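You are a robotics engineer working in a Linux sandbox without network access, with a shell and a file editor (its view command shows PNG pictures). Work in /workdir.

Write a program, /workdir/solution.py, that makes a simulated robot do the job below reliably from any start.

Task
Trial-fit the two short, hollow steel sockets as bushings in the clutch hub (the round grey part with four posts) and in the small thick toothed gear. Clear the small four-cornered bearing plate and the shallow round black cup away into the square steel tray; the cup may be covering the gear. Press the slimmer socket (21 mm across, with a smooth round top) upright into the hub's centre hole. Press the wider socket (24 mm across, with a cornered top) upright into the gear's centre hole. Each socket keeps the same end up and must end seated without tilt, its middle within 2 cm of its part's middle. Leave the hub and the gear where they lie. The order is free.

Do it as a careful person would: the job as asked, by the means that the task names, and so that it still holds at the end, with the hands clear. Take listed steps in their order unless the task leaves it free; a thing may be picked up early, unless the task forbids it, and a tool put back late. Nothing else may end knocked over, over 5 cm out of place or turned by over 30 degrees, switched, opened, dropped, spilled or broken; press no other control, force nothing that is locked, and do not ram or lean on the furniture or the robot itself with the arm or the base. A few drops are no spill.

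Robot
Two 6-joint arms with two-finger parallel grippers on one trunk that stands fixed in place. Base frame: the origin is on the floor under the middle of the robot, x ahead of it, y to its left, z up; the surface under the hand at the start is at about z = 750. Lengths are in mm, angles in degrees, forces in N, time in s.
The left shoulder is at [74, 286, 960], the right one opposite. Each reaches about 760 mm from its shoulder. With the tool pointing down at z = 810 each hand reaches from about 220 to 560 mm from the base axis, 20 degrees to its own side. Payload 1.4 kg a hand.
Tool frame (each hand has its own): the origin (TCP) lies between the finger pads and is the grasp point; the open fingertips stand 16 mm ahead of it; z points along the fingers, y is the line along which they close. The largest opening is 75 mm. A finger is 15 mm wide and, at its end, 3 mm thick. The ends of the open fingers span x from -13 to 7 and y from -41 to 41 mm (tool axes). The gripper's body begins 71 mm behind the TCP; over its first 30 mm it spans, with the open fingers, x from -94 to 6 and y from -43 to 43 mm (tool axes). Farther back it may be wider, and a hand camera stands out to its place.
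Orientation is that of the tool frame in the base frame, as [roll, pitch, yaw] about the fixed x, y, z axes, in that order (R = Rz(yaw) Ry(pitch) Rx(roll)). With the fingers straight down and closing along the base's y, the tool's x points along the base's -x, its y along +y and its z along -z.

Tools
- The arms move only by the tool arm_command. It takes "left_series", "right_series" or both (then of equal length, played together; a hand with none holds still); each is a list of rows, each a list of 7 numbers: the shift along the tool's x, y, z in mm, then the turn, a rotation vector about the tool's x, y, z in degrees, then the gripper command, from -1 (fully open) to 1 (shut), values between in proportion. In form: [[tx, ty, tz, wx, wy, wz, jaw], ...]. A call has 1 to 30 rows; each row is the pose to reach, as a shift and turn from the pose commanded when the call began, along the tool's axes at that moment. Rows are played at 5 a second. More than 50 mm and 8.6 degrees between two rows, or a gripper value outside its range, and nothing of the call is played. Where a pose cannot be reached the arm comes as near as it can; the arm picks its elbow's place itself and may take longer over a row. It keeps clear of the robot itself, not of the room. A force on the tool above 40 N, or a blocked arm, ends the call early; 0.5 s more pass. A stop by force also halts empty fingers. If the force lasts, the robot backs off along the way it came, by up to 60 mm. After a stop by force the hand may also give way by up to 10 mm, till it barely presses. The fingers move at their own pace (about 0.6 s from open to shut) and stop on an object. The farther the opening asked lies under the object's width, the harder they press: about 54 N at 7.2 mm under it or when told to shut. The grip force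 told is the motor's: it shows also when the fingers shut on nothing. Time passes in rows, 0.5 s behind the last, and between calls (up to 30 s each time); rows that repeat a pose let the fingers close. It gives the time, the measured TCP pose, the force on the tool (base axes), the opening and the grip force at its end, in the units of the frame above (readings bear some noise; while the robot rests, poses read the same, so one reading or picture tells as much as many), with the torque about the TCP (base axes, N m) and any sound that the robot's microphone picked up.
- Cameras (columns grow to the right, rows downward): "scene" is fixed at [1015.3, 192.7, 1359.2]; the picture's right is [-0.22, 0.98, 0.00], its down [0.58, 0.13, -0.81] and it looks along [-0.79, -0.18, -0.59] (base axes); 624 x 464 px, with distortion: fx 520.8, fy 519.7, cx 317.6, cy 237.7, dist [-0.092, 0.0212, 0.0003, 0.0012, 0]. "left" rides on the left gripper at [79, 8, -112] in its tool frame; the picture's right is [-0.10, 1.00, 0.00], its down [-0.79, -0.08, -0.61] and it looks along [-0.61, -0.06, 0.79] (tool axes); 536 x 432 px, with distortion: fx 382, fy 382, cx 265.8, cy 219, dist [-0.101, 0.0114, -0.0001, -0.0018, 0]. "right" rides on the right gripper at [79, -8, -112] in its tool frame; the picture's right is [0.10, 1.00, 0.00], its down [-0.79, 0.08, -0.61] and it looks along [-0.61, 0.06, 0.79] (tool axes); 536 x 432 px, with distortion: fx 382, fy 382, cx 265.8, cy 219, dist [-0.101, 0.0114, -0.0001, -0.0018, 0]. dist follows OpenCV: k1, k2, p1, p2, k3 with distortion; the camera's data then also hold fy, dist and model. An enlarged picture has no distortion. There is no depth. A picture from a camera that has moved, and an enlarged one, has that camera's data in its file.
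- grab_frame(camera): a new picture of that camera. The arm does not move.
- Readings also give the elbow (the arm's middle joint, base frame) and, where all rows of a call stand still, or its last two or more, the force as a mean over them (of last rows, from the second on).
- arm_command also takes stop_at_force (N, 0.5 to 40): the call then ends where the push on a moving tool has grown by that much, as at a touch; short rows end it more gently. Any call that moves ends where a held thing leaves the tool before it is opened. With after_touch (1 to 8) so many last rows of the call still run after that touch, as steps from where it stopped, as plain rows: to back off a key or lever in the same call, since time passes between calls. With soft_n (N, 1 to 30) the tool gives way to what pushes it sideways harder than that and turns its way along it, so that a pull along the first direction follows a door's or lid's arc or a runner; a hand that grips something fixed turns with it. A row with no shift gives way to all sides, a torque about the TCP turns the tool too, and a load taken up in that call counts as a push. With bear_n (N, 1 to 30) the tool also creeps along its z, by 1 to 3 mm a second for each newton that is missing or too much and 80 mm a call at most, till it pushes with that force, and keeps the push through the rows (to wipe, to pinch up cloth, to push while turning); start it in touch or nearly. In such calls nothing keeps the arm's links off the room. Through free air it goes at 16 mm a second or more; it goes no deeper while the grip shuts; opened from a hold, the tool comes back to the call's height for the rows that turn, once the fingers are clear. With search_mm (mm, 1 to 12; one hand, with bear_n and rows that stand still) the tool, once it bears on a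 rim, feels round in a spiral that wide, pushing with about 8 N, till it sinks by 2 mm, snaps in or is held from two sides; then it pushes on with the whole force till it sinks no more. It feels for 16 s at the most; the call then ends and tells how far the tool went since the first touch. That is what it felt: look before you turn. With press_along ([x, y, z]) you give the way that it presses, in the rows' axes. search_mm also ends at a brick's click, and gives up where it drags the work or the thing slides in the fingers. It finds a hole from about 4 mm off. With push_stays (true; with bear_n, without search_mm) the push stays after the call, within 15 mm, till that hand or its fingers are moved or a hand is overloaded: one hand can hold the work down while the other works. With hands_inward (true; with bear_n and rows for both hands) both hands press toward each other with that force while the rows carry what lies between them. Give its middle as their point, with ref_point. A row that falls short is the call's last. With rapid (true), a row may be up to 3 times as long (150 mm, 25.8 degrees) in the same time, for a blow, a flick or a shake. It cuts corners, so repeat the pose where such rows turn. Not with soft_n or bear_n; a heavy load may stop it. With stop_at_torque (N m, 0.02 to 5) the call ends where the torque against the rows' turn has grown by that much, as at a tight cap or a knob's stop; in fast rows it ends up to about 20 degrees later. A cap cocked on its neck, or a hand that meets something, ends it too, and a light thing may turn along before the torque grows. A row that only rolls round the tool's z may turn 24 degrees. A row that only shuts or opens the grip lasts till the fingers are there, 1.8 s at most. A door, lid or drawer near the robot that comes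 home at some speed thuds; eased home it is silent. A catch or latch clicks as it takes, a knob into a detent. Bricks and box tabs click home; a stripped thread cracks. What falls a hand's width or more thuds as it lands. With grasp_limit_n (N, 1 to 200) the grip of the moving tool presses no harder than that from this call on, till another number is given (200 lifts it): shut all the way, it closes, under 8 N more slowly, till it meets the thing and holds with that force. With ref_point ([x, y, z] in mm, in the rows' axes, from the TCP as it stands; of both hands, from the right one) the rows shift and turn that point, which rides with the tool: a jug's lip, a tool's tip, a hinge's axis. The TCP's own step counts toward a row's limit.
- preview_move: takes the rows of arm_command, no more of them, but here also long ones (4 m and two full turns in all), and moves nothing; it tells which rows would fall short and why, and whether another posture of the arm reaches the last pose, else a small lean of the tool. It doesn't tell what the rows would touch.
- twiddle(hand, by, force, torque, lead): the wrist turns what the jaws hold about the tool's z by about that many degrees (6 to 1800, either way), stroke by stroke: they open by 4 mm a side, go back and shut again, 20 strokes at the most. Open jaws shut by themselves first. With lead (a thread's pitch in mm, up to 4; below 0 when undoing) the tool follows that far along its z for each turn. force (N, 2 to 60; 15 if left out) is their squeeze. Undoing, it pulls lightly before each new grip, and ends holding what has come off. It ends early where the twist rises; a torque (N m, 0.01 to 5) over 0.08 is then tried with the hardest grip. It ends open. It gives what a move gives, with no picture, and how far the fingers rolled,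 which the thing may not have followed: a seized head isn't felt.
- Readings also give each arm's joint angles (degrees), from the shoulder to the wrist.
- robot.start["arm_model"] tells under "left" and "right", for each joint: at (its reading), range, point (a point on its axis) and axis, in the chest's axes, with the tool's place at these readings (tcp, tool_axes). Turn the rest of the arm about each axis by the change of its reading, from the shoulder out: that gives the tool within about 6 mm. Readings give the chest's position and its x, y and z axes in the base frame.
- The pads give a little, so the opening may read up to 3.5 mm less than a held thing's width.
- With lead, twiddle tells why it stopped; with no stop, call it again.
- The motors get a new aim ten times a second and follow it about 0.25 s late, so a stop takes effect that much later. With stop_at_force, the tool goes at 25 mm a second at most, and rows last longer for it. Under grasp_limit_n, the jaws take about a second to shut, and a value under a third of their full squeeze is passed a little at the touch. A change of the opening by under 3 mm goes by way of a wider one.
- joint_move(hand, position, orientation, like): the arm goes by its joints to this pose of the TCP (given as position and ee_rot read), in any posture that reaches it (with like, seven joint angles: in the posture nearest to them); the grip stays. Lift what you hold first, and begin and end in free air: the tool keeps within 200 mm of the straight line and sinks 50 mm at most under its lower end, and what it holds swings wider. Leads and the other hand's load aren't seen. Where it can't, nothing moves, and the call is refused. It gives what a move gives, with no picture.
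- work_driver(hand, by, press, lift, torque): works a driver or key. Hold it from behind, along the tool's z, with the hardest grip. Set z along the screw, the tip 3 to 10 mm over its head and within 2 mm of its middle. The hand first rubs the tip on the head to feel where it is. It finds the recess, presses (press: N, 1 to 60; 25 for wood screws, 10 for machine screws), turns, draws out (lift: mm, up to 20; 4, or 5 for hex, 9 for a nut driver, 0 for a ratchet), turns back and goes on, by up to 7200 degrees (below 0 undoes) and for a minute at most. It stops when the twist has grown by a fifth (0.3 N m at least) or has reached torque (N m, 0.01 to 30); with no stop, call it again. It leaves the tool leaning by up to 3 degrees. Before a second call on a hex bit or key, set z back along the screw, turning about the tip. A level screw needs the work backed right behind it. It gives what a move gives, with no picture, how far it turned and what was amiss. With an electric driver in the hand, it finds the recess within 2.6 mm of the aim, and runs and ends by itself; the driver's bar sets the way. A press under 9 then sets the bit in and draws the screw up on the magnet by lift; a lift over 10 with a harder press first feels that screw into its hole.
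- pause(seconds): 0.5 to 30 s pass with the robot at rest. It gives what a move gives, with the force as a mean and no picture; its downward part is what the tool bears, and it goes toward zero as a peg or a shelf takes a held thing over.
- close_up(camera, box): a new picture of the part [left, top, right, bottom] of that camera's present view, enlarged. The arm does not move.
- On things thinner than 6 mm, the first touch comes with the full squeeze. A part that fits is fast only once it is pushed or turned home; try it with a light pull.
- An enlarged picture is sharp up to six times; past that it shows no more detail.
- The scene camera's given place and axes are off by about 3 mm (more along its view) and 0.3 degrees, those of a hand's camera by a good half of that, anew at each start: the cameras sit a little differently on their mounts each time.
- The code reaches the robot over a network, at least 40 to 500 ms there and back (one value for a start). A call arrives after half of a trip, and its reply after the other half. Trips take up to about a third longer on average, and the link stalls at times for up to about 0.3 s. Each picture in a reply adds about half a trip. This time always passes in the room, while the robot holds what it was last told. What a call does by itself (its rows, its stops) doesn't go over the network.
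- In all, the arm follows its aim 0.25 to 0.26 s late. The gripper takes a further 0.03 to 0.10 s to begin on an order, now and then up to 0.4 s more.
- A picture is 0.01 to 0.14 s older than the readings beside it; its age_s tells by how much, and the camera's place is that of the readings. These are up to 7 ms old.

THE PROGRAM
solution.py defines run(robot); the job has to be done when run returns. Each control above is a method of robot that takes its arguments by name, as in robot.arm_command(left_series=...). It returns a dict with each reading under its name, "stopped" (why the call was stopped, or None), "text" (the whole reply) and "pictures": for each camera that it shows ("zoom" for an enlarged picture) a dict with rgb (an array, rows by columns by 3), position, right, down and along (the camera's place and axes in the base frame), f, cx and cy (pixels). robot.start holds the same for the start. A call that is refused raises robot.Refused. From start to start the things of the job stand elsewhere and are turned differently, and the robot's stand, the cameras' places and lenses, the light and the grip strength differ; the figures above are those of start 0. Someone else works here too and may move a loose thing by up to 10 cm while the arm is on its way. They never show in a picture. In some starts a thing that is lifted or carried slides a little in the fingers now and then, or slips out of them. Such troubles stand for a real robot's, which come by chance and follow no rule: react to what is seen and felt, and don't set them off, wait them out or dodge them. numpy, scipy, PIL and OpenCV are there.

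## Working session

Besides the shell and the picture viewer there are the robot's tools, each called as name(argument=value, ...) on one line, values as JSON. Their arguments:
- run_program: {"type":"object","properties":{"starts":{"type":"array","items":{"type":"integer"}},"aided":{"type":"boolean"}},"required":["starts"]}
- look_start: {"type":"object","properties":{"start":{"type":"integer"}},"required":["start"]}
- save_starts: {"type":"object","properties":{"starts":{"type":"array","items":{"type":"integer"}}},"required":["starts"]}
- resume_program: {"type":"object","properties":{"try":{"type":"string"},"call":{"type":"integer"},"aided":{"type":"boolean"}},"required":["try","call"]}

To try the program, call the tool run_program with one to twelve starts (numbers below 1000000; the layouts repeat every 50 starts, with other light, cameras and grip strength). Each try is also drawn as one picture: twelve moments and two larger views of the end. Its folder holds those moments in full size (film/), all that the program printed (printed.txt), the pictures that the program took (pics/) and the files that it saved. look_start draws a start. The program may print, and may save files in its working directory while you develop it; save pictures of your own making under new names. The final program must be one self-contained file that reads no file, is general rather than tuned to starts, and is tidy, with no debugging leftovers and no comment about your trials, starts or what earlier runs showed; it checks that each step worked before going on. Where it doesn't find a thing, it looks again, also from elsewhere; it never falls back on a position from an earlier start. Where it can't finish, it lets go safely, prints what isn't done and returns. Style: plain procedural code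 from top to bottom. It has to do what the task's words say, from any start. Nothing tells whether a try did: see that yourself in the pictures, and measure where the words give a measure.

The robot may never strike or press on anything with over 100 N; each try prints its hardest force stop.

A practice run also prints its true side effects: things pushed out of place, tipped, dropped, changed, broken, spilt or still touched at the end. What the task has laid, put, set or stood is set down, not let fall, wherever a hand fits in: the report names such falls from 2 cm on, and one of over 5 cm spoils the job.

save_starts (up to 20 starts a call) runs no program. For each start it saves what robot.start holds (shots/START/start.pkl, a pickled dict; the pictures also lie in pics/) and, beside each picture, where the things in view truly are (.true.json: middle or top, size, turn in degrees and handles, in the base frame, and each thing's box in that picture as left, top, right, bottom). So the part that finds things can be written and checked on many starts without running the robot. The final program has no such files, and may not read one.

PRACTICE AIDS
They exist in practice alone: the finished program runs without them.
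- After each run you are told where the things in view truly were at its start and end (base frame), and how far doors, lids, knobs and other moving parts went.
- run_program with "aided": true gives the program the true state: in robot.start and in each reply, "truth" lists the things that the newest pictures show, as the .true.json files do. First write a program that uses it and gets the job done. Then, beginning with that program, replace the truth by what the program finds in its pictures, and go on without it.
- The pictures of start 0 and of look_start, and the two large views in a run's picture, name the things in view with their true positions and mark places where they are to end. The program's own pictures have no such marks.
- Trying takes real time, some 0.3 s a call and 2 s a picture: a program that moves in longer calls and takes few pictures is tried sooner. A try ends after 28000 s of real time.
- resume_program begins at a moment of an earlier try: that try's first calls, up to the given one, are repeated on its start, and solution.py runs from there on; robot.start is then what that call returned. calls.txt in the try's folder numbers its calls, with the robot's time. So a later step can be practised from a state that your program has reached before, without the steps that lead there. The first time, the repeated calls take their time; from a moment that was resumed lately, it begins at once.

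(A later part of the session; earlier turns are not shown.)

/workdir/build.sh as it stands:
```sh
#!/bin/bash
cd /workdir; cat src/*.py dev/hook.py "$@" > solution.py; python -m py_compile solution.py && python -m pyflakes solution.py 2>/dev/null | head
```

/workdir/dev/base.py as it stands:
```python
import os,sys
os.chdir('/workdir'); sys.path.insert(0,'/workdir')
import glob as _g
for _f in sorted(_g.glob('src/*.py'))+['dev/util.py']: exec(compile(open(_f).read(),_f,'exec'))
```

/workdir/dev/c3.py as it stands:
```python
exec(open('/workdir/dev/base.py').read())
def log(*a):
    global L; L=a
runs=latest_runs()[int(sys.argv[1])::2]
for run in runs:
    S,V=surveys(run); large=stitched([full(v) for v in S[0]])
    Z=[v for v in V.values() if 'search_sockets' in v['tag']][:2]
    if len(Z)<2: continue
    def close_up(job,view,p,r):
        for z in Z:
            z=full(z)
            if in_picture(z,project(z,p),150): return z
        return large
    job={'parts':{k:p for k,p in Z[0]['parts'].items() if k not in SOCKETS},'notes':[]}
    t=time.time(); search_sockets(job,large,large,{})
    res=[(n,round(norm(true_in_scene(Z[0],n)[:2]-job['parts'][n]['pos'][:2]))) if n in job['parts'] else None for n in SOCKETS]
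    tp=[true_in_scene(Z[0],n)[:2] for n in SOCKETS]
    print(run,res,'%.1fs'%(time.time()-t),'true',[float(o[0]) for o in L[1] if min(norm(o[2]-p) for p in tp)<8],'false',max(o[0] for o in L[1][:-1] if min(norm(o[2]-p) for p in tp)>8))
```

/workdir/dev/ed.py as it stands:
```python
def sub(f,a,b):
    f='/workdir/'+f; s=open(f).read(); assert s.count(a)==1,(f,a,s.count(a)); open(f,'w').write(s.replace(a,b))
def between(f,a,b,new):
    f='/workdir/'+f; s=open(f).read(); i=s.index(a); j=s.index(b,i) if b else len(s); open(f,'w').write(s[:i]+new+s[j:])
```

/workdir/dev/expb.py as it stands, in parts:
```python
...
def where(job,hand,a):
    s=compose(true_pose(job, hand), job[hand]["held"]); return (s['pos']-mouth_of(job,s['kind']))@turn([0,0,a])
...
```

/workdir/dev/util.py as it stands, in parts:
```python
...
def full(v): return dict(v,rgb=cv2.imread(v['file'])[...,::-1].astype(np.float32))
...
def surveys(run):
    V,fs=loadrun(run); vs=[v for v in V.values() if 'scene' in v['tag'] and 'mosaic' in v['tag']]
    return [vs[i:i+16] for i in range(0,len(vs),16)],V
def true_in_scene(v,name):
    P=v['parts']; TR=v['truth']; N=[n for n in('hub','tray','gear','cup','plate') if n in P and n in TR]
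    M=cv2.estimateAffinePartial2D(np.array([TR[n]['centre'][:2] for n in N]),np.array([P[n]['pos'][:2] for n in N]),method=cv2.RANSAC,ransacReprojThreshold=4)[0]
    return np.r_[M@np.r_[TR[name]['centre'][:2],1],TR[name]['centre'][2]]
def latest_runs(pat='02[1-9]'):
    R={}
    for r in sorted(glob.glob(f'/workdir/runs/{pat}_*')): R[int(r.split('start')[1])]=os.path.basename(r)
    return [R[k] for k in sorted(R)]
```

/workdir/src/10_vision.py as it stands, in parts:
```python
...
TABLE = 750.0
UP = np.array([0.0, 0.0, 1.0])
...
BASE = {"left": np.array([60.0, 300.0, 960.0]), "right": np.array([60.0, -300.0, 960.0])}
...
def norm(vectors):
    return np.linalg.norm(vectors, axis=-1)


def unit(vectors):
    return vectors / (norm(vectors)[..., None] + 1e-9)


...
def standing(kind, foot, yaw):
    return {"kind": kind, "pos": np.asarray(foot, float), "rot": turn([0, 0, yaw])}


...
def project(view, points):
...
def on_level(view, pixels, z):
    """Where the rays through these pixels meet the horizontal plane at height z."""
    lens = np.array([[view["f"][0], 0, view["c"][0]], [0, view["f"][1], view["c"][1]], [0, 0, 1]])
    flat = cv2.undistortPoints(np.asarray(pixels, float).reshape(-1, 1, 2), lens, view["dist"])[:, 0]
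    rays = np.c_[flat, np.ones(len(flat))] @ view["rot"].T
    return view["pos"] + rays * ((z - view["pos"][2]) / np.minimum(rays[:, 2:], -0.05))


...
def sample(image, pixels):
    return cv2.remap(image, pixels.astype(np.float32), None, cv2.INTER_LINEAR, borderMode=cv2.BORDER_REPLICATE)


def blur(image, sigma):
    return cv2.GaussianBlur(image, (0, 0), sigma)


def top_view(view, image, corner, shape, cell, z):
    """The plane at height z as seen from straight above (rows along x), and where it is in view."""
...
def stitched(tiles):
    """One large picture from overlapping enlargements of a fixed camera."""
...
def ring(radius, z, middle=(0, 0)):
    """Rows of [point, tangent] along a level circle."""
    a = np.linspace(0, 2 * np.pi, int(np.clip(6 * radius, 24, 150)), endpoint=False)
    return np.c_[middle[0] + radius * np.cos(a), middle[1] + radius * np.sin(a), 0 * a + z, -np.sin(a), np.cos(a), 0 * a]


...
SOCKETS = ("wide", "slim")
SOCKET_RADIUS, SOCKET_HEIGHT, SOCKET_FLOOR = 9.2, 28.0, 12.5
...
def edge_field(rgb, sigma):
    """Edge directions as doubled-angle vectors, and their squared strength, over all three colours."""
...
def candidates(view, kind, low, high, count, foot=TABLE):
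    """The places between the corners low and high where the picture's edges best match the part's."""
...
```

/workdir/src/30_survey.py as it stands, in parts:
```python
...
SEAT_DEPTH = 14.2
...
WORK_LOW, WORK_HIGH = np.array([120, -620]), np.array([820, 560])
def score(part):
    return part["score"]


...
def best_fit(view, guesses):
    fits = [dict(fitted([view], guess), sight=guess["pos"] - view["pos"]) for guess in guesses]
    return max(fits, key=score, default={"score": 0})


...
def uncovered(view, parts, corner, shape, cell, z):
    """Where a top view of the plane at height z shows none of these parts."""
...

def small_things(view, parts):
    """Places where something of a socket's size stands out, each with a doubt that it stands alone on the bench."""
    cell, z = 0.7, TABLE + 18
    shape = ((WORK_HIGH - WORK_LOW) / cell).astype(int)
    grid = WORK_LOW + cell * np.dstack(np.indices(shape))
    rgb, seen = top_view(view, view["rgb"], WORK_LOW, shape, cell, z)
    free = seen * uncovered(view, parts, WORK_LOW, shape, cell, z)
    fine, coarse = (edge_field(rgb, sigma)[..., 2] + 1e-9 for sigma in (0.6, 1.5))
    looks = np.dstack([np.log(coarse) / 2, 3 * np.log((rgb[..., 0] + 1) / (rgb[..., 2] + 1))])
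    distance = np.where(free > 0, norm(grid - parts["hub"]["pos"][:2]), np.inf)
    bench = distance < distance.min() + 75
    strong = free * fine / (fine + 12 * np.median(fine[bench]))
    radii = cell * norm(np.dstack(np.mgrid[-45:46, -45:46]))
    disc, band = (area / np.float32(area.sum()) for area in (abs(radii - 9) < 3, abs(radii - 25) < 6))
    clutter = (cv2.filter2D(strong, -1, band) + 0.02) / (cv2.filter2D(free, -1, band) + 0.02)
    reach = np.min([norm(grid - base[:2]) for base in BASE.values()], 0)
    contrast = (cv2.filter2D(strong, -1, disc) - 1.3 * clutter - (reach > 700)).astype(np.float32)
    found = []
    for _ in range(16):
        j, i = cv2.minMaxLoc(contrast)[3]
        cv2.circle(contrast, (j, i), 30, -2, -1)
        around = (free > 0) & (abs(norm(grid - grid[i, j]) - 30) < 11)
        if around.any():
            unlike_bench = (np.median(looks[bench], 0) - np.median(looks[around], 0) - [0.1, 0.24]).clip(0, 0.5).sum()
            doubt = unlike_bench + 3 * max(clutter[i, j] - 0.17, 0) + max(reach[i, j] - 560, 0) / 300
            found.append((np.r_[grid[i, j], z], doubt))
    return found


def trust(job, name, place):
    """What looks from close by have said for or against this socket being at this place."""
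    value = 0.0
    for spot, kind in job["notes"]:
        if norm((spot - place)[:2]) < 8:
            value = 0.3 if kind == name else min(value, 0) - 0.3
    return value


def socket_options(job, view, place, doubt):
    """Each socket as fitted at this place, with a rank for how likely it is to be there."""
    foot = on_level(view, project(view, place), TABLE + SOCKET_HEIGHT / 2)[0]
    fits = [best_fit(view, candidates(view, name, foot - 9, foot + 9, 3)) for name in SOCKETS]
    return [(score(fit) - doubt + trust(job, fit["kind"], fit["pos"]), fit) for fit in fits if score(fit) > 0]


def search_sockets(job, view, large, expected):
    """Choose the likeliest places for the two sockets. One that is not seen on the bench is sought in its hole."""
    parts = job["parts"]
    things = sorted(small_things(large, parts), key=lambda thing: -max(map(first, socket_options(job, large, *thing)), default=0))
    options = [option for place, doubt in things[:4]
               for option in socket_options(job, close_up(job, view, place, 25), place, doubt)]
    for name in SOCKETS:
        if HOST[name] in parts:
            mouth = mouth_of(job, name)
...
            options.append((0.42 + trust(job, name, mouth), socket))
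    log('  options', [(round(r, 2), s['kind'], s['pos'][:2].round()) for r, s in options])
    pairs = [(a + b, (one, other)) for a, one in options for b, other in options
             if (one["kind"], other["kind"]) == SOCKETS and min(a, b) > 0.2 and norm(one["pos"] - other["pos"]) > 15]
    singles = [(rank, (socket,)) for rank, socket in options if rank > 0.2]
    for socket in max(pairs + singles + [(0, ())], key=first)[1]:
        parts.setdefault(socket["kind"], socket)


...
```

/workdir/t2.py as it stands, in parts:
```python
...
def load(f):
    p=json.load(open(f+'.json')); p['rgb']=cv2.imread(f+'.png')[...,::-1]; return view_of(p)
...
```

```bash
cd /workdir && cat > dev/c4.py <<'EOF'
exec(open('/workdir/dev/base.py').read())
ims=[]
for run in sys.argv[1:]:
    S,V=surveys(run); large=stitched([full(v) for v in S[0]])
    Z=[v for v in V.values() if 'search_sockets' in v['tag']][:2]
    job={'parts':{k:p for k,p in Z[0]['parts'].items() if k not in SOCKETS},'notes':[]}
    tp=[true_in_scene(Z[0],n)[:2] for n in SOCKETS]; print(run,tp)
    cell=0.7; shape=((WORK_HIGH-WORK_LOW)/cell).astype(int)
    rgb,seen=top_view(large,large['rgb'],WORK_LOW,shape,cell,TABLE+18); im=np.ascontiguousarray((255*(rgb[...,::-1]*seen[...,None]/255)**0.7).astype(np.uint8))
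    for k,(p,d) in enumerate(small_things(large,job['parts'])):
        o=socket_options(job,large,p,d)
        print('  ',k,p[:2],'doubt %.2f'%d,[round(score(f),2) for _,f in o],'TRUE' if min(norm(p[:2]-q) for q in tp)<14 else '')
        c=((p[:2]-WORK_LOW)/cell).astype(int)[::-1]; cv2.circle(im,tuple(c),40,(0,255,0),2); cv2.putText(im,str(k),tuple(c+40),0,1,(0,255,255),2)
    ims.append(cv2.resize(im,None,fx=0.45,fy=0.45,interpolation=cv2.INTER_AREA))
cv2.imwrite('v/c4.png',np.vstack(ims))
EOF
python dev/c4.py 027_start0 029_start22 027_start31 | grep -E "start|TRUE|doubt 0.[01]"
```

```text
027_start0 [array([ 281.19, -195.61]), array([276.84, -54.88])]
   0 [ 269.8 -202.8] doubt 0.56 [0.25] TRUE
   9 [ 435.7 -482.1] doubt 0.00 [0.19, 0.22] 
029_start22 [array([ 288.32, -253.09]), array([278.61, 168.14])]
   0 [274.7 171.7] doubt 0.50 [0.54, 0.72] TRUE
   4 [ 288.  -253.9] doubt 0.00 [0.73, 0.55] TRUE
027_start31 [array([ 283.82, -302.79]), array([300.08,  58.63])]
   4 [298.5  61.1] doubt 0.00 [0.58, 0.74] TRUE
   8 [ 309.  -589.2] doubt 0.00 [0.27, 0.4] 
```

View /workdir/v/c4.png

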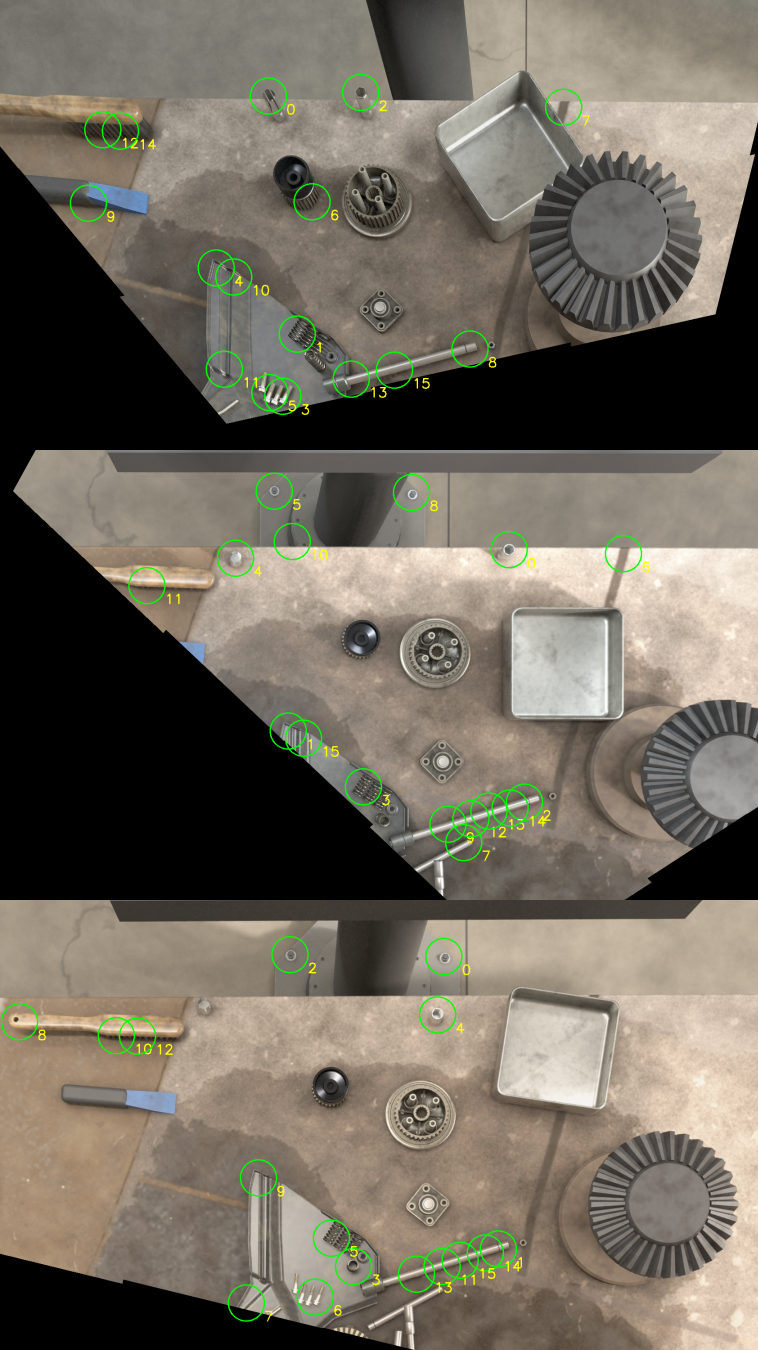

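```bash
cd /workdir && cat > /tmp/e3.py <<'EOF'
exec(open('/workdir/dev/ed.py').read())
between('src/30_survey.py','def small_things(','def trust(','''def small_things(view, parts):
    """Places where something of a socket's size stands out, each with a doubt that it stands alone on the bench."""
    cell, z = 0.7, TABLE + 22
    shape = ((WORK_HIGH - WORK_LOW) / cell).astype(int)
    grid = WORK_LOW + cell * np.dstack(np.indices(shape))
    rgb, seen = top_view(view, view["rgb"], WORK_LOW, shape, cell, z)
    free = seen * uncovered(view, parts, WORK_LOW, shape, cell, z)
    fine, coarse = (edge_field(rgb, sigma)[..., 2] + 1e-9 for sigma in (0.6, 1.5))
    looks = np.dstack([np.log(blur(coarse, 4)) / 2, 3 * np.log((rgb[..., 0] + 1) / (rgb[..., 2] + 1))])
    distance = np.where(free > 0, norm(grid - parts["hub"]["pos"][:2]), np.inf)
    bench = distance < distance.min() + 75
    strong = free * fine / (fine + 12 * np.median(fine[bench]))
    radii = cell * norm(np.dstack(np.mgrid[-45:46, -45:46]))
    disc, band = (area / np.float32(area.sum()) for area in (abs(radii - 9) < 3, abs(radii - 25) < 6))
    clutter = (cv2.filter2D(strong, -1, band) + 0.02) / (cv2.filter2D(free, -1, band) + 0.02)
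    reach = np.min([norm(grid - base[:2]) for base in BASE.values()], 0)
    contrast = (cv2.filter2D(strong, -1, disc) - 1.3 * clutter - (reach > 680)).astype(np.float32)
    found = []
    for _ in range(30):
        j, i = cv2.minMaxLoc(contrast)[3]
        cv2.circle(contrast, (j, i), 30, -2, -1)
        around = (on_level(view, project(view, ring(24, TABLE, grid[i, j])[:, :3]), z)[:, :2] - WORK_LOW) / cell
        unlike = np.median(looks[bench], 0) - np.percentile(sample(looks, around[None, :, ::-1])[0], 62, 0)
        doubt = (unlike - [0.1, 0.24]).clip(0, 0.5).sum() + 3 * max(clutter[i, j] - 0.17, 0)
        found.append((np.r_[grid[i, j], TABLE], doubt + max(reach[i, j] - 560, 0) / 300))
    return found


''')
between('src/30_survey.py','''    foot = on_level(view, project(view, place), TABLE + SOCKET_HEIGHT / 2)[0]''','''    return [(score(fit)''','''    fits = [best_fit(view, candidates(view, name, place - 10, place + 10, 3)) for name in SOCKETS]
''')
sub('src/30_survey.py','close_up(job, view, place, 25)','close_up(job, view, place + 14 * UP, 25)')
EOF
python /tmp/e3.py; python dev/c3.py 0 > /tmp/a.txt 2>&1 & python dev/c3.py 1 > /tmp/b.txt 2>&1; wait; cat /tmp/a.txt /tmp/b.txt
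```

```text
027_start0 [('wide', 1), ('slim', 1)] 6.2s true [0.67, 0.82, 0.74, 0.54] false 0.26
024_start2 [('wide', 0), ('slim', 1)] 6.4s true [0.64, 0.78, 0.64, 0.5] false 0.49
026_start4 [('wide', 0), ('slim', 0)] 6.0s true [0.83, 0.58, 0.67, 0.75] false 0.47
028_start6 [('wide', 1), ('slim', 1)] 7.1s true [0.52, 0.7, 0.57, 0.4] false 0.5
027_start8 [('wide', 321), ('slim', 159)] 7.3s true [0.91, 0.78, 0.62, 0.52] false 0.53
027_start10 [('wide', 0), ('slim', 0)] 6.0s true [0.54, 0.74, 0.59, 0.42] false 0.58
026_start12 [('wide', 1), ('slim', 1)] 6.5s true [0.69, 0.71, 0.73, 0.5] false 0.64
027_start14 [('wide', 1), ('slim', 1)] 6.2s true [0.67, 0.79, 0.68, 0.47] false 0.47
029_start16 [('wide', 0), ('slim', 0)] 6.8s true [0.59, 0.77, 0.65, 0.48] false 0.39
029_start18 [('wide', 283), ('slim', 176)] 6.8s true [0.79, 0.74, 0.62, 0.46] false 0.6
028_start20 [('wide', 0), ('slim', 0)] 6.6s true [0.52, 0.65, 0.71] false 0.58
029_start22 [('wide', 1), ('slim', 1)] 5.8s true [0.56, 0.81, 0.79, 0.5] false 0.29
029_start24 [('wide', 1), ('slim', 0)] 6.1s true [0.66, 0.79, 0.7, 0.46] false 0.49
027_start27 [('wide', 0), ('slim', 0)] 6.6s true [0.55, 0.35, 0.35, 0.47] false 0.37
029_start29 [('wide', 1), ('slim', 1)] 6.5s true [0.55, 0.72, 0.72, 0.49] false 0.4
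026_start1 [('wide', 1), ('slim', 1)] 6.6s true [0.83, 0.76, 0.72, 0.46] false 0.55
027_start3 [('wide', 0), ('slim', 1)] 6.1s true [0.66, 0.79, 0.55, 0.44] false 0.45
026_start5 [('wide', 1), ('slim', 1)] 5.9s true [0.65, 0.77, 0.72, 0.55] false 0.51
028_start7 [('wide', 1), ('slim', 0)] 6.7s true [0.81, 0.6, 0.62, 0.77] false 0.46
028_start9 [('wide', 1), ('slim', 1)] 6.7s true [0.63, 0.74, 0.75, 0.49] false 0.47
029_start11 [('wide', 0), ('slim', 0)] 6.1s true [0.58, 0.72, 0.72, 0.5] false 0.45
027_start13 [('wide', 0), ('slim', 1)] 5.7s true [0.65, 0.79, 0.59, 0.41] false 0.54
028_start15 [('wide', 0), ('slim', 1)] 6.3s true [0.63, 0.77, 0.62, 0.4] false 0.42
028_start17 [('wide', 1), ('slim', 1)] 6.8s true [0.65, 0.77, 0.63, 0.48] false 0.41
029_start19 [('wide', 1), ('slim', 1)] 7.1s true [0.67, 0.77, 0.64] false 0.6
027_start21 [('wide', 0), ('slim', 0)] 6.0s true [0.59, 0.71, 0.68, 0.42] false 0.4
026_start23 [('wide', 1), ('slim', 1)] 6.6s true [0.89, 0.79, 0.69, 0.49] false 0.55
029_start26 [('wide', 0), ('slim', 0)] 6.0s true [0.72, 0.55, 0.6, 0.65] false 0.45
027_start28 [('wide', 1), ('slim', 1)] 7.0s true [0.69, 0.73, 0.69] false 0.43
027_start31 [('wide', 0), ('slim', 0)] 6.2s true [0.6, 0.76, 0.69, 0.56] false 0.38
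```

```bash
cd /workdir && cat > dev/c5.py <<'EOF'
exec(open('/workdir/dev/base.py').read())
def bench_of(view,parts):
    cell=1.5; shape=((WORK_HIGH-WORK_LOW)/cell).astype(int)
    grey,seen=top_view(view,blur(view['rgb'].mean(2),1),WORK_LOW,shape,cell,TABLE)
    logs=np.log(grey+12)
    mottle=cv2.medianBlur((4000*abs(blur(logs,0.8)-blur(logs,2))).clip(0,255).astype(np.uint8),21).astype(np.float32)*seen
    free=uncovered(view,parts,WORK_LOW,shape,cell,TABLE)
    usual=np.median(sample(mottle,((ring(85,0,parts['hub']['pos'])[None,:,1::-1]-WORK_LOW[::-1])/cell)))
    return mottle/usual,usual
ims=[]
for run in latest_runs():
    S,V=surveys(run); large=stitched([full(v) for v in S[0]])
    Z=[v for v in V.values() if 'search_sockets' in v['tag']][:2]
    if len(Z)<2: continue
    P={k:p for k,p in Z[0]['parts'].items() if k not in SOCKETS}
    m,u=bench_of(large,P); im=cv2.applyColorMap((m*200).clip(0,255).astype(np.uint8),cv2.COLORMAP_JET)
    for n in SOCKETS: cv2.circle(im,tuple(((true_in_scene(Z[0],n)[:2]-WORK_LOW)/1.5).astype(int)[::-1]),8,(255,255,255),3)
    im=cv2.resize(im[:300],None,fx=0.4,fy=0.4,interpolation=cv2.INTER_AREA); cv2.putText(im,run[9:]+' %d'%u,(3,14),0,0.5,(255,255,255),1); ims.append(im)
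cv2.imwrite('v/c5.png',np.vstack([np.hstack(ims[i:i+5]) for i in range(0,30,5)]))
EOF
python dev/c5.py
```

```text
(no output)
```

View /workdir/v/c5.png

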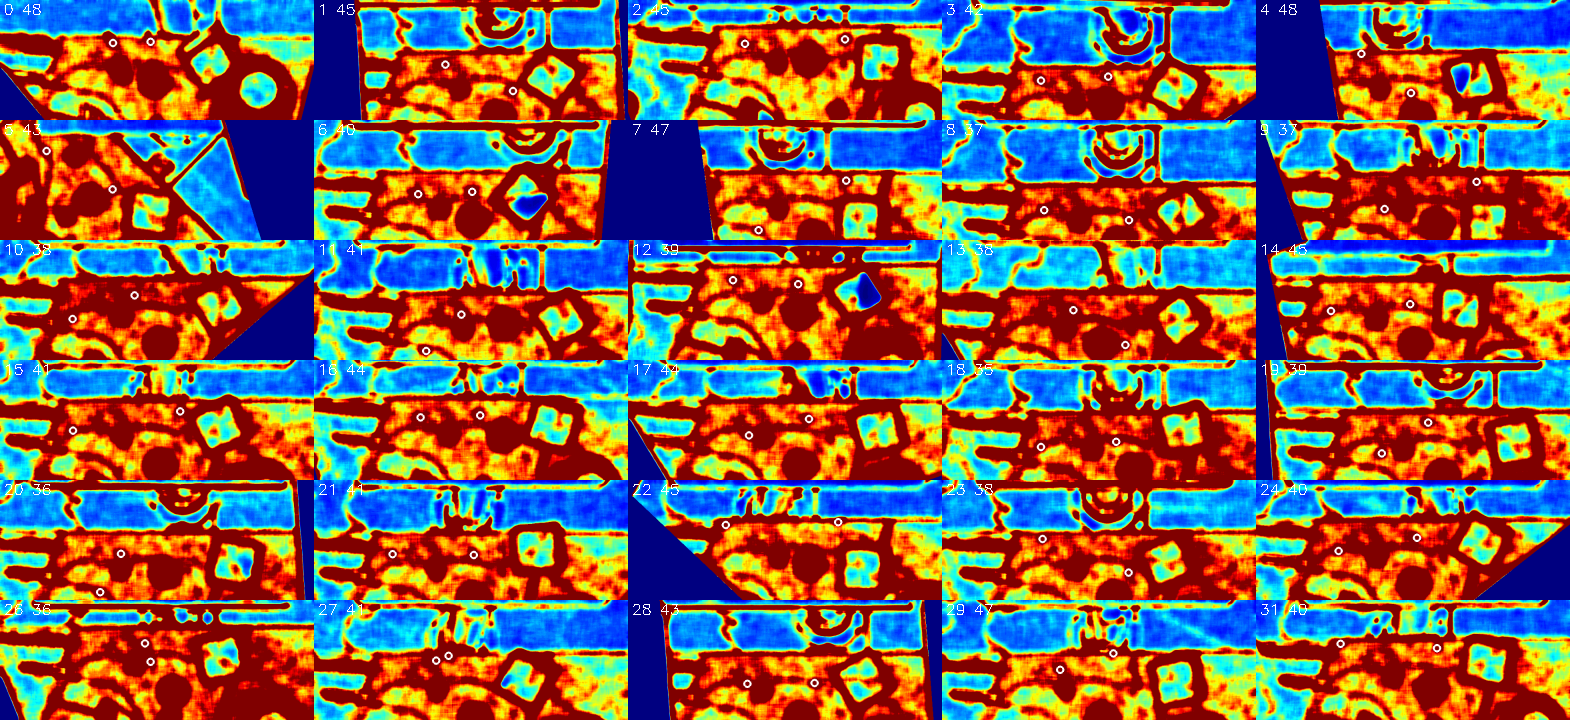

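```bash
cd /workdir && cat > /tmp/e4.py <<'EOF'
exec(open('/workdir/dev/ed.py').read())
between('src/30_survey.py','''        around = (on_level''','''        found.append((np.r_[grid''','''        away = grid - grid[i, j]
        inward = (free > 0) & (norm(away - 32 * unit(parts["hub"]["pos"][:2] - grid[i, j])) < 14)
        unlike = np.median(looks[bench], 0) - np.median(looks[inward if inward.any() else bench], 0)
        doubt = (unlike - [0.15, 0.24]).clip(0, 0.5).sum() + 3 * max(clutter[i, j] - 0.17, 0)
''')
sub('src/30_survey.py','np.log(blur(coarse, 4)) / 2','np.log(coarse) / 2')
EOF
python /tmp/e4.py; sed -i "s/,'false',max(o\[0\] for o in L\[1\]\[:-1\] if min(norm(o\[2\]-p) for p in tp)>8))/,'false',*max([o for o in L[1][:-1] if min(norm(o[2]-p) for p in tp)>8],key=first))/" dev/c3.py; python dev/c3.py 0 > /tmp/a.txt 2>&1 & python dev/c3.py 1 > /tmp/b.txt 2>&1; wait; cat /tmp/a.txt /tmp/b.txt
```

```text
027_start0 [('wide', 1), ('slim', 1)] 7.6s true [0.67, 0.82, 0.74, 0.54] false 0.26 slim [ 452. -389.]
024_start2 [('wide', 0), ('slim', 1)] 7.6s true [0.64, 0.78, 0.64, 0.5] false 0.44 slim [ 256. -555.]
026_start4 [('wide', 0), ('slim', 0)] 7.7s true [0.83, 0.58, 0.67, 0.75] false 0.41 slim [267.  10.]
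028_start6 [('wide', 1), ('slim', 1)] 8.0s true [0.52, 0.7, 0.57, 0.4] false 0.69 slim [288. 189.]
027_start8 [('wide', 321), ('slim', 223)] 8.3s true [0.91, 0.78, 0.62, 0.52] false 0.56 slim [283. 149.]
027_start10 [('wide', 0), ('slim', 0)] 8.1s true [0.54, 0.74, 0.59, 0.42] false 0.34 slim [276. 271.]
026_start12 [('wide', 1), ('slim', 1)] 8.3s true [0.69, 0.71, 0.73, 0.5] false 0.61 slim [171. -38.]
027_start14 [('wide', 1), ('slim', 1)] 7.8s true [0.67, 0.79, 0.63, 0.42] false 0.42 wide [224.  68.]
029_start16 [('wide', 0), ('slim', 0)] 8.1s true [0.59, 0.77, 0.65, 0.48] false 0.39 slim [277. 297.]
029_start18 [('wide', 283), ('slim', 177)] 8.6s true [0.68, 0.63] false 0.66 slim [289. 144.]
028_start20 [('wide', 0), ('slim', 0)] 8.4s true [0.52, 0.65, 0.71] false 0.61 slim [284.  66.]
029_start22 [('wide', 1), ('slim', 1)] 7.9s true [0.56, 0.81, 0.79, 0.5] false 0.29 slim [659. 233.]
029_start24 [('wide', 1), ('slim', 0)] 7.5s true [0.66, 0.79, 0.7, 0.46] false 0.35 wide [ 312. -553.]
027_start27 [('wide', 0), ('slim', 0)] 8.2s true [0.55, 0.35, 0.35, 0.47] false 0.32 slim [166. -92.]
029_start29 [('wide', 1), ('slim', 1)] 8.4s true [0.57, 0.74, 0.72, 0.49] false 0.32 slim [331. 251.]
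026_start1 [('wide', 1), ('slim', 1)] 8.0s true [0.83, 0.76, 0.72, 0.46] false 0.53 slim [238. -29.]
027_start3 [('wide', 0), ('slim', 1)] 7.7s true [0.66, 0.79, 0.55, 0.44] false 0.62 slim [298. -31.]
026_start5 [('wide', 1), ('slim', 1)] 7.8s true [0.65, 0.77, 0.72, 0.55] false 0.47 wide [198.  82.]
028_start7 [('wide', 1), ('slim', 0)] 7.9s true [0.81, 0.6, 0.63, 0.78] false 0.31 slim [305. -43.]
028_start9 [('wide', 1), ('slim', 1)] 8.1s true [0.63, 0.74, 0.75, 0.49] false 0.47 slim [309. -50.]
029_start11 [('wide', 0), ('slim', 0)] 8.1s true [0.58, 0.72, 0.72, 0.5] false 0.45 slim [ 357. -555.]
027_start13 [('wide', 0), ('slim', 1)] 7.5s true [0.65, 0.79, 0.59, 0.41] false 0.54 wide [158. -20.]
028_start15 [('wide', 0), ('slim', 1)] 7.7s true [0.63, 0.77, 0.62, 0.4] false 0.23 slim [ 412. -414.]
028_start17 [('wide', 1), ('slim', 1)] 8.0s true [0.65, 0.77, 0.54, 0.4] false 0.33 slim [290. 303.]
029_start19 [('wide', 1), ('slim', 1)] 8.7s true [0.66, 0.76, 0.64] false 0.64 slim [270. 102.]
027_start21 [('wide', 0), ('slim', 0)] 7.6s true [0.59, 0.71, 0.68, 0.42] false 0.32 slim [ 317. -152.]
026_start23 [('wide', 1), ('slim', 1)] 9.1s true [0.89, 0.79, 0.69, 0.49] false 0.55 slim [ 359. -613.]
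029_start26 [('wide', 0), ('slim', 0)] 7.9s true [0.72, 0.55, 0.6, 0.65] false 0.37 slim [ 263. -610.]
027_start28 [('wide', 1), ('slim', 1)] 8.8s true [0.69, 0.73, 0.69] false 0.49 slim [290. 134.]
027_start31 [('wide', 0), ('slim', 0)] 8.0s true [0.6, 0.76, 0.69, 0.56] false 0.38 slim [ 310. -596.]
```

```bash
cd /workdir && cat > /tmp/e5.py <<'EOF'
exec(open('/workdir/dev/ed.py').read())
between('src/30_survey.py','''        away = grid - grid[i, j]''','''        found.append((np.r_[grid''','''        around = np.vstack([ring(radius, TABLE, grid[i, j])[:, :3] for radius in (20, 26, 32)])
        cells = (on_level(view, project(view, around), z)[:, :2] - WORK_LOW) / cell
        unlike = usual - np.percentile(sample(looks, cells[None, :, ::-1])[0], 60, 0)
        log(grid[i, j], unlike, clutter[i, j], reach[i, j])
        doubt = (unlike - [0.15, 0.24]).clip(0, 0.5).sum() + 3 * max(clutter[i, j] - 0.17, 0)
''')
sub('src/30_survey.py','''    strong = free''','''    usual = np.percentile(looks[bench], 60, 0)
    strong = free''')
EOF
python /tmp/e5.py; cat > dev/c6.py <<'EOF'
exec(open('/workdir/dev/base.py').read())
L=[]
def log(*a): L.append(a)
rows=[]
for run in latest_runs()[int(sys.argv[1])::2]:
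    S,V=surveys(run); large=stitched([full(v) for v in S[0]])
    Z=[v for v in V.values() if 'search_sockets' in v['tag']][:2]
    if len(Z)<2: continue
    job={'parts':{k:p for k,p in Z[0]['parts'].items() if k not in SOCKETS},'notes':[]}
    tp=[true_in_scene(Z[0],n)[:2] for n in SOCKETS]; L.clear()
    for (p,d),l in zip(small_things(large,job['parts']),L):
        o=socket_options(job,large,p,0)
        rows.append([int(run[9:]),min(norm(p[:2]-q) for q in tp)<12,*p[:2],*l[1],l[2],l[3],max(map(first,o),default=0)])
np.save('/tmp/r%s.npy'%sys.argv[1],np.array(rows))
EOF
python dev/c6.py 0 & python dev/c6.py 1; wait; python - <<'EOF'
import numpy as np
np.set_printoptions(precision=2,suppress=True,linewidth=200)
R=np.vstack([np.load('/tmp/r%d.npy'%i) for i in (0,1)]); T=R[R[:,1]>0]; F=R[(R[:,1]==0)&(R[:,8]>0.5)&(R[:,6]<0.24)]
print(len(T)); print(np.percentile(T[:,2:],[0,5,50,90,95,98,100],0)); print(T[np.argsort(-T[:,4]-T[:,5])[:5]]); print(len(F)); print(F[np.argsort(F[:,4]+F[:,5])][:28])
EOF
```

```text
60
[[ 235.5  -445.     -0.95   -0.1     0.08  222.27    0.52]
 [ 269.73 -337.97   -0.46   -0.      0.12  231.97    0.57]
 [ 381.1  -126.85   -0.13    0.14    0.15  362.72    0.73]
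 [ 468.6    81.54    0.05    0.22    0.18  462.93    0.81]
 [ 514.34  170.86    0.08    0.24    0.21  485.8     0.88]
 [ 535.17  197.1     0.14    0.27    0.22  498.98    0.89]
 [ 537.2   206.7     0.33    0.27    0.26  508.94    0.92]]
[[ 22.     1.   276.1  169.6    0.33   0.21   0.14 252.4    0.73]
 [ 31.     1.   300.6   60.4    0.13   0.22   0.12 339.55   0.74]
 [ 19.     1.   354.5   26.8    0.05   0.25   0.12 401.71   0.81]
 [ 12.     1.   285.9   18.4    0.05   0.21   0.13 361.01   0.81]
 [ 18.     1.   425.9   34.5    0.08   0.13   0.13 452.08   0.88]]
54
[[  18.      0.    354.5  -559.8    -0.25   -0.59    0.15  392.72    0.54]
 [  23.      0.    360.1  -599.     -0.21   -0.54    0.22  423.63    0.52]
 [   8.      0.    404.9  -589.9    -0.24   -0.37    0.18  450.55    0.53]
 [   6.      0.    369.9  -370.1    -0.57   -0.      0.23  317.73    0.5 ]
 [  23.      0.    358.7  -620.      0.03   -0.57    0.18  437.75    0.57]
 [  23.      0.    372.7  -347.     -0.62    0.09    0.23  316.21    0.51]
 [   9.      0.    712.9   199.7    -0.4    -0.06    0.21  660.56    0.52]
 [  13.      0.    709.4   110.8    -0.39    0.06    0.2   676.4     0.62]
 [  11.      0.    714.3   201.1    -0.23    0.01    0.19  661.73    0.52]
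 [  13.      0.    155.    -20.8    -0.1     0.17    0.15  294.92    0.54]
 [  10.      0.    183.      3.      0.01    0.17    0.14  321.46    0.58]
 [   1.      0.    238.3   -32.      0.01    0.36    0.11  321.89    0.57]
 [   6.      0.    288.7   187.1    -0.14    0.53    0.13  255.05    0.69]
 [   8.      0.    344.     38.7     0.23    0.21    0.19  385.92    0.59]
 [   7.      0.    246.7  -151.      0.09    0.37    0.1   238.87    0.56]
 [   4.      0.    264.2  -202.8     0.17    0.3     0.11  226.15    0.52]
 [  12.      0.    171.8   -40.4     0.25    0.37    0.12  282.65    0.65]
 [  12.      0.    178.1   204.6     0.22    0.41    0.14  151.82    0.87]
 [  14.      0.    225.     68.1     0.32    0.33    0.13  284.61    0.54]
 [   1.      0.    304.8    77.9     0.43    0.29    0.13  330.54    0.58]
 [  20.      0.    287.3    65.3     0.44    0.33    0.16  326.73    0.61]
 [   3.      0.    297.8   -34.1     0.47    0.31    0.07  356.72    0.62]
 [  18.      0.    284.5   -74.7     0.47    0.31    0.1   318.06    0.65]
 [   2.      0.    187.9   -81.      0.62    0.27    0.05  253.61    0.5 ]
 [   5.      0.    294.3    28.2     0.58    0.33    0.1   358.85    0.54]
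 [  19.      0.    271.2   101.      0.61    0.33    0.1   290.18    0.66]
 [  18.      0.    290.1   147.2     0.6     0.34    0.11  276.21    0.66]
 [  27.      0.    218.   -170.6     0.49    0.49    0.07  204.23    0.51]]
```

```bash
cd /workdir && cat > /tmp/e6.py <<'EOF'
exec(open('/workdir/dev/ed.py').read())
sub('src/30_survey.py','''        log(grid[i, j], unlike, clutter[i, j], reach[i, j])
''','')
sub('src/30_survey.py','''(unlike - [0.15, 0.24]).clip(0, 0.5)''','''(unlike - [0.15, 0.4]).clip(0, 0.3)''')
sub('src/30_survey.py','''3 * np.log((rgb''','''5 * np.log((rgb''')
EOF
python /tmp/e6.py; sed -n '/^def small_things/,/^def search(/p' src/30_survey.py; ./build.sh
```

```text
def small_things(view, parts):
    """Places where something of a socket's size stands out, each with a doubt that it stands alone on the bench."""
    cell, z = 0.7, TABLE + 22
    shape = ((WORK_HIGH - WORK_LOW) / cell).astype(int)
    grid = WORK_LOW + cell * np.dstack(np.indices(shape))
    rgb, seen = top_view(view, view["rgb"], WORK_LOW, shape, cell, z)
    free = seen * uncovered(view, parts, WORK_LOW, shape, cell, z)
    fine, coarse = (edge_field(rgb, sigma)[..., 2] + 1e-9 for sigma in (0.6, 1.5))
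    looks = np.dstack([np.log(coarse) / 2, 5 * np.log((rgb[..., 0] + 1) / (rgb[..., 2] + 1))])
    distance = np.where(free > 0, norm(grid - parts["hub"]["pos"][:2]), np.inf)
    bench = distance < distance.min() + 75
    usual = np.percentile(looks[bench], 60, 0)
    strong = free * fine / (fine + 12 * np.median(fine[bench]))
    radii = cell * norm(np.dstack(np.mgrid[-45:46, -45:46]))
    disc, band = (area / np.float32(area.sum()) for area in (abs(radii - 9) < 3, abs(radii - 25) < 6))
    clutter = (cv2.filter2D(strong, -1, band) + 0.02) / (cv2.filter2D(free, -1, band) + 0.02)
    reach = np.min([norm(grid - base[:2]) for base in BASE.values()], 0)
    contrast = (cv2.filter2D(strong, -1, disc) - 1.3 * clutter - (reach > 680)).astype(np.float32)
    found = []
    for _ in range(30):
        j, i = cv2.minMaxLoc(contrast)[3]
        cv2.circle(contrast, (j, i), 30, -2, -1)
        around = np.vstack([ring(radius, TABLE, grid[i, j])[:, :3] for radius in (20, 26, 32)])
        cells = (on_level(view, project(view, around), z)[:, :2] - WORK_LOW) / cell
        unlike = usual - np.percentile(sample(looks, cells[None, :, ::-1])[0], 60, 0)
        doubt = (unlike - [0.15, 0.4]).clip(0, 0.3).sum() + 3 * max(clutter[i, j] - 0.17, 0)
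        found.append((np.r_[grid[i, j], TABLE], doubt + max(reach[i, j] - 560, 0) / 300))
    return found


def trust(job, name, place):
    """What looks from close by have said for or against this socket being at this place."""
    value = 0.0
    for spot, kind in job["notes"]:
        if norm((spot - place)[:2]) < 8:
            value = 0.3 if kind == name else min(value, 0) - 0.3
    return value


def socket_options(job, view, place, doubt):
    """Each socket as fitted at this place, with a rank for how likely it is to be there."""
    fits = [best_fit(view, candidates(view, name, place - 10, place + 10, 3)) for name in SOCKETS]
    return [(score(fit) - doubt + trust(job, fit["kind"], fit["pos"]), fit) for fit in fits if score(fit) > 0]


def search_sockets(job, view, large, expected):
    """Choose the likeliest places for the two sockets. One that is not seen on the bench is sought in its hole."""
    parts = job["parts"]
    things = sorted(small_things(large, parts), key=lambda thing: -max(map(first, socket_options(job, large, *thing)), default=0))
    options = [option for place, doubt in things[:4]
               for option in socket_options(job, close_up(job, view, place + 14 * UP, 25), place, doubt)]
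    for name in SOCKETS:
        if HOST[name] in parts:
            mouth = mouth_of(job, name)
            known = "sunk" in expected.get(name, ()) and norm((expected[name]["pos"] - mouth)[:2]) < 4
            socket = expected[name] if known else standing(name, mouth - SEAT_DEPTH / 2 * UP, 0)
            options.append((0.42 + trust(job, name, mouth), socket))
    log('  options', [(round(r, 2), s['kind'], s['pos'][:2].round()) for r, s in options])
    pairs = [(a + b, (one, other)) for a, one in options for b, other in options
             if (one["kind"], other["kind"]) == SOCKETS and min(a, b) > 0.2 and norm(one["pos"] - other["pos"]) > 15]
    singles = [(rank, (socket,)) for rank, socket in options if rank > 0.2]
    for socket in max(pairs + singles + [(0, ())], key=first)[1]:
        parts.setdefault(socket["kind"], socket)


def search(job, view, large, expected):
```

```bash
cd /workdir && cat > /tmp/e7.py <<'EOF'
exec(open('/workdir/dev/ed.py').read())
between('src/30_survey.py','''            known = "sunk"''','''    log('  options''','''            options.append((0.42 + trust(job, name, mouth), standing(name, mouth - SEAT_DEPTH / 2 * UP, 0)))
            if "sunk" in expected.get(name, ()) and norm((expected[name]["pos"] - mouth)[:2]) < 4:
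                options.append((1.2, expected[name]))
''')
EOF
python /tmp/e7.py; ./build.sh; grep -c . solution.py
```

```text
1149
```

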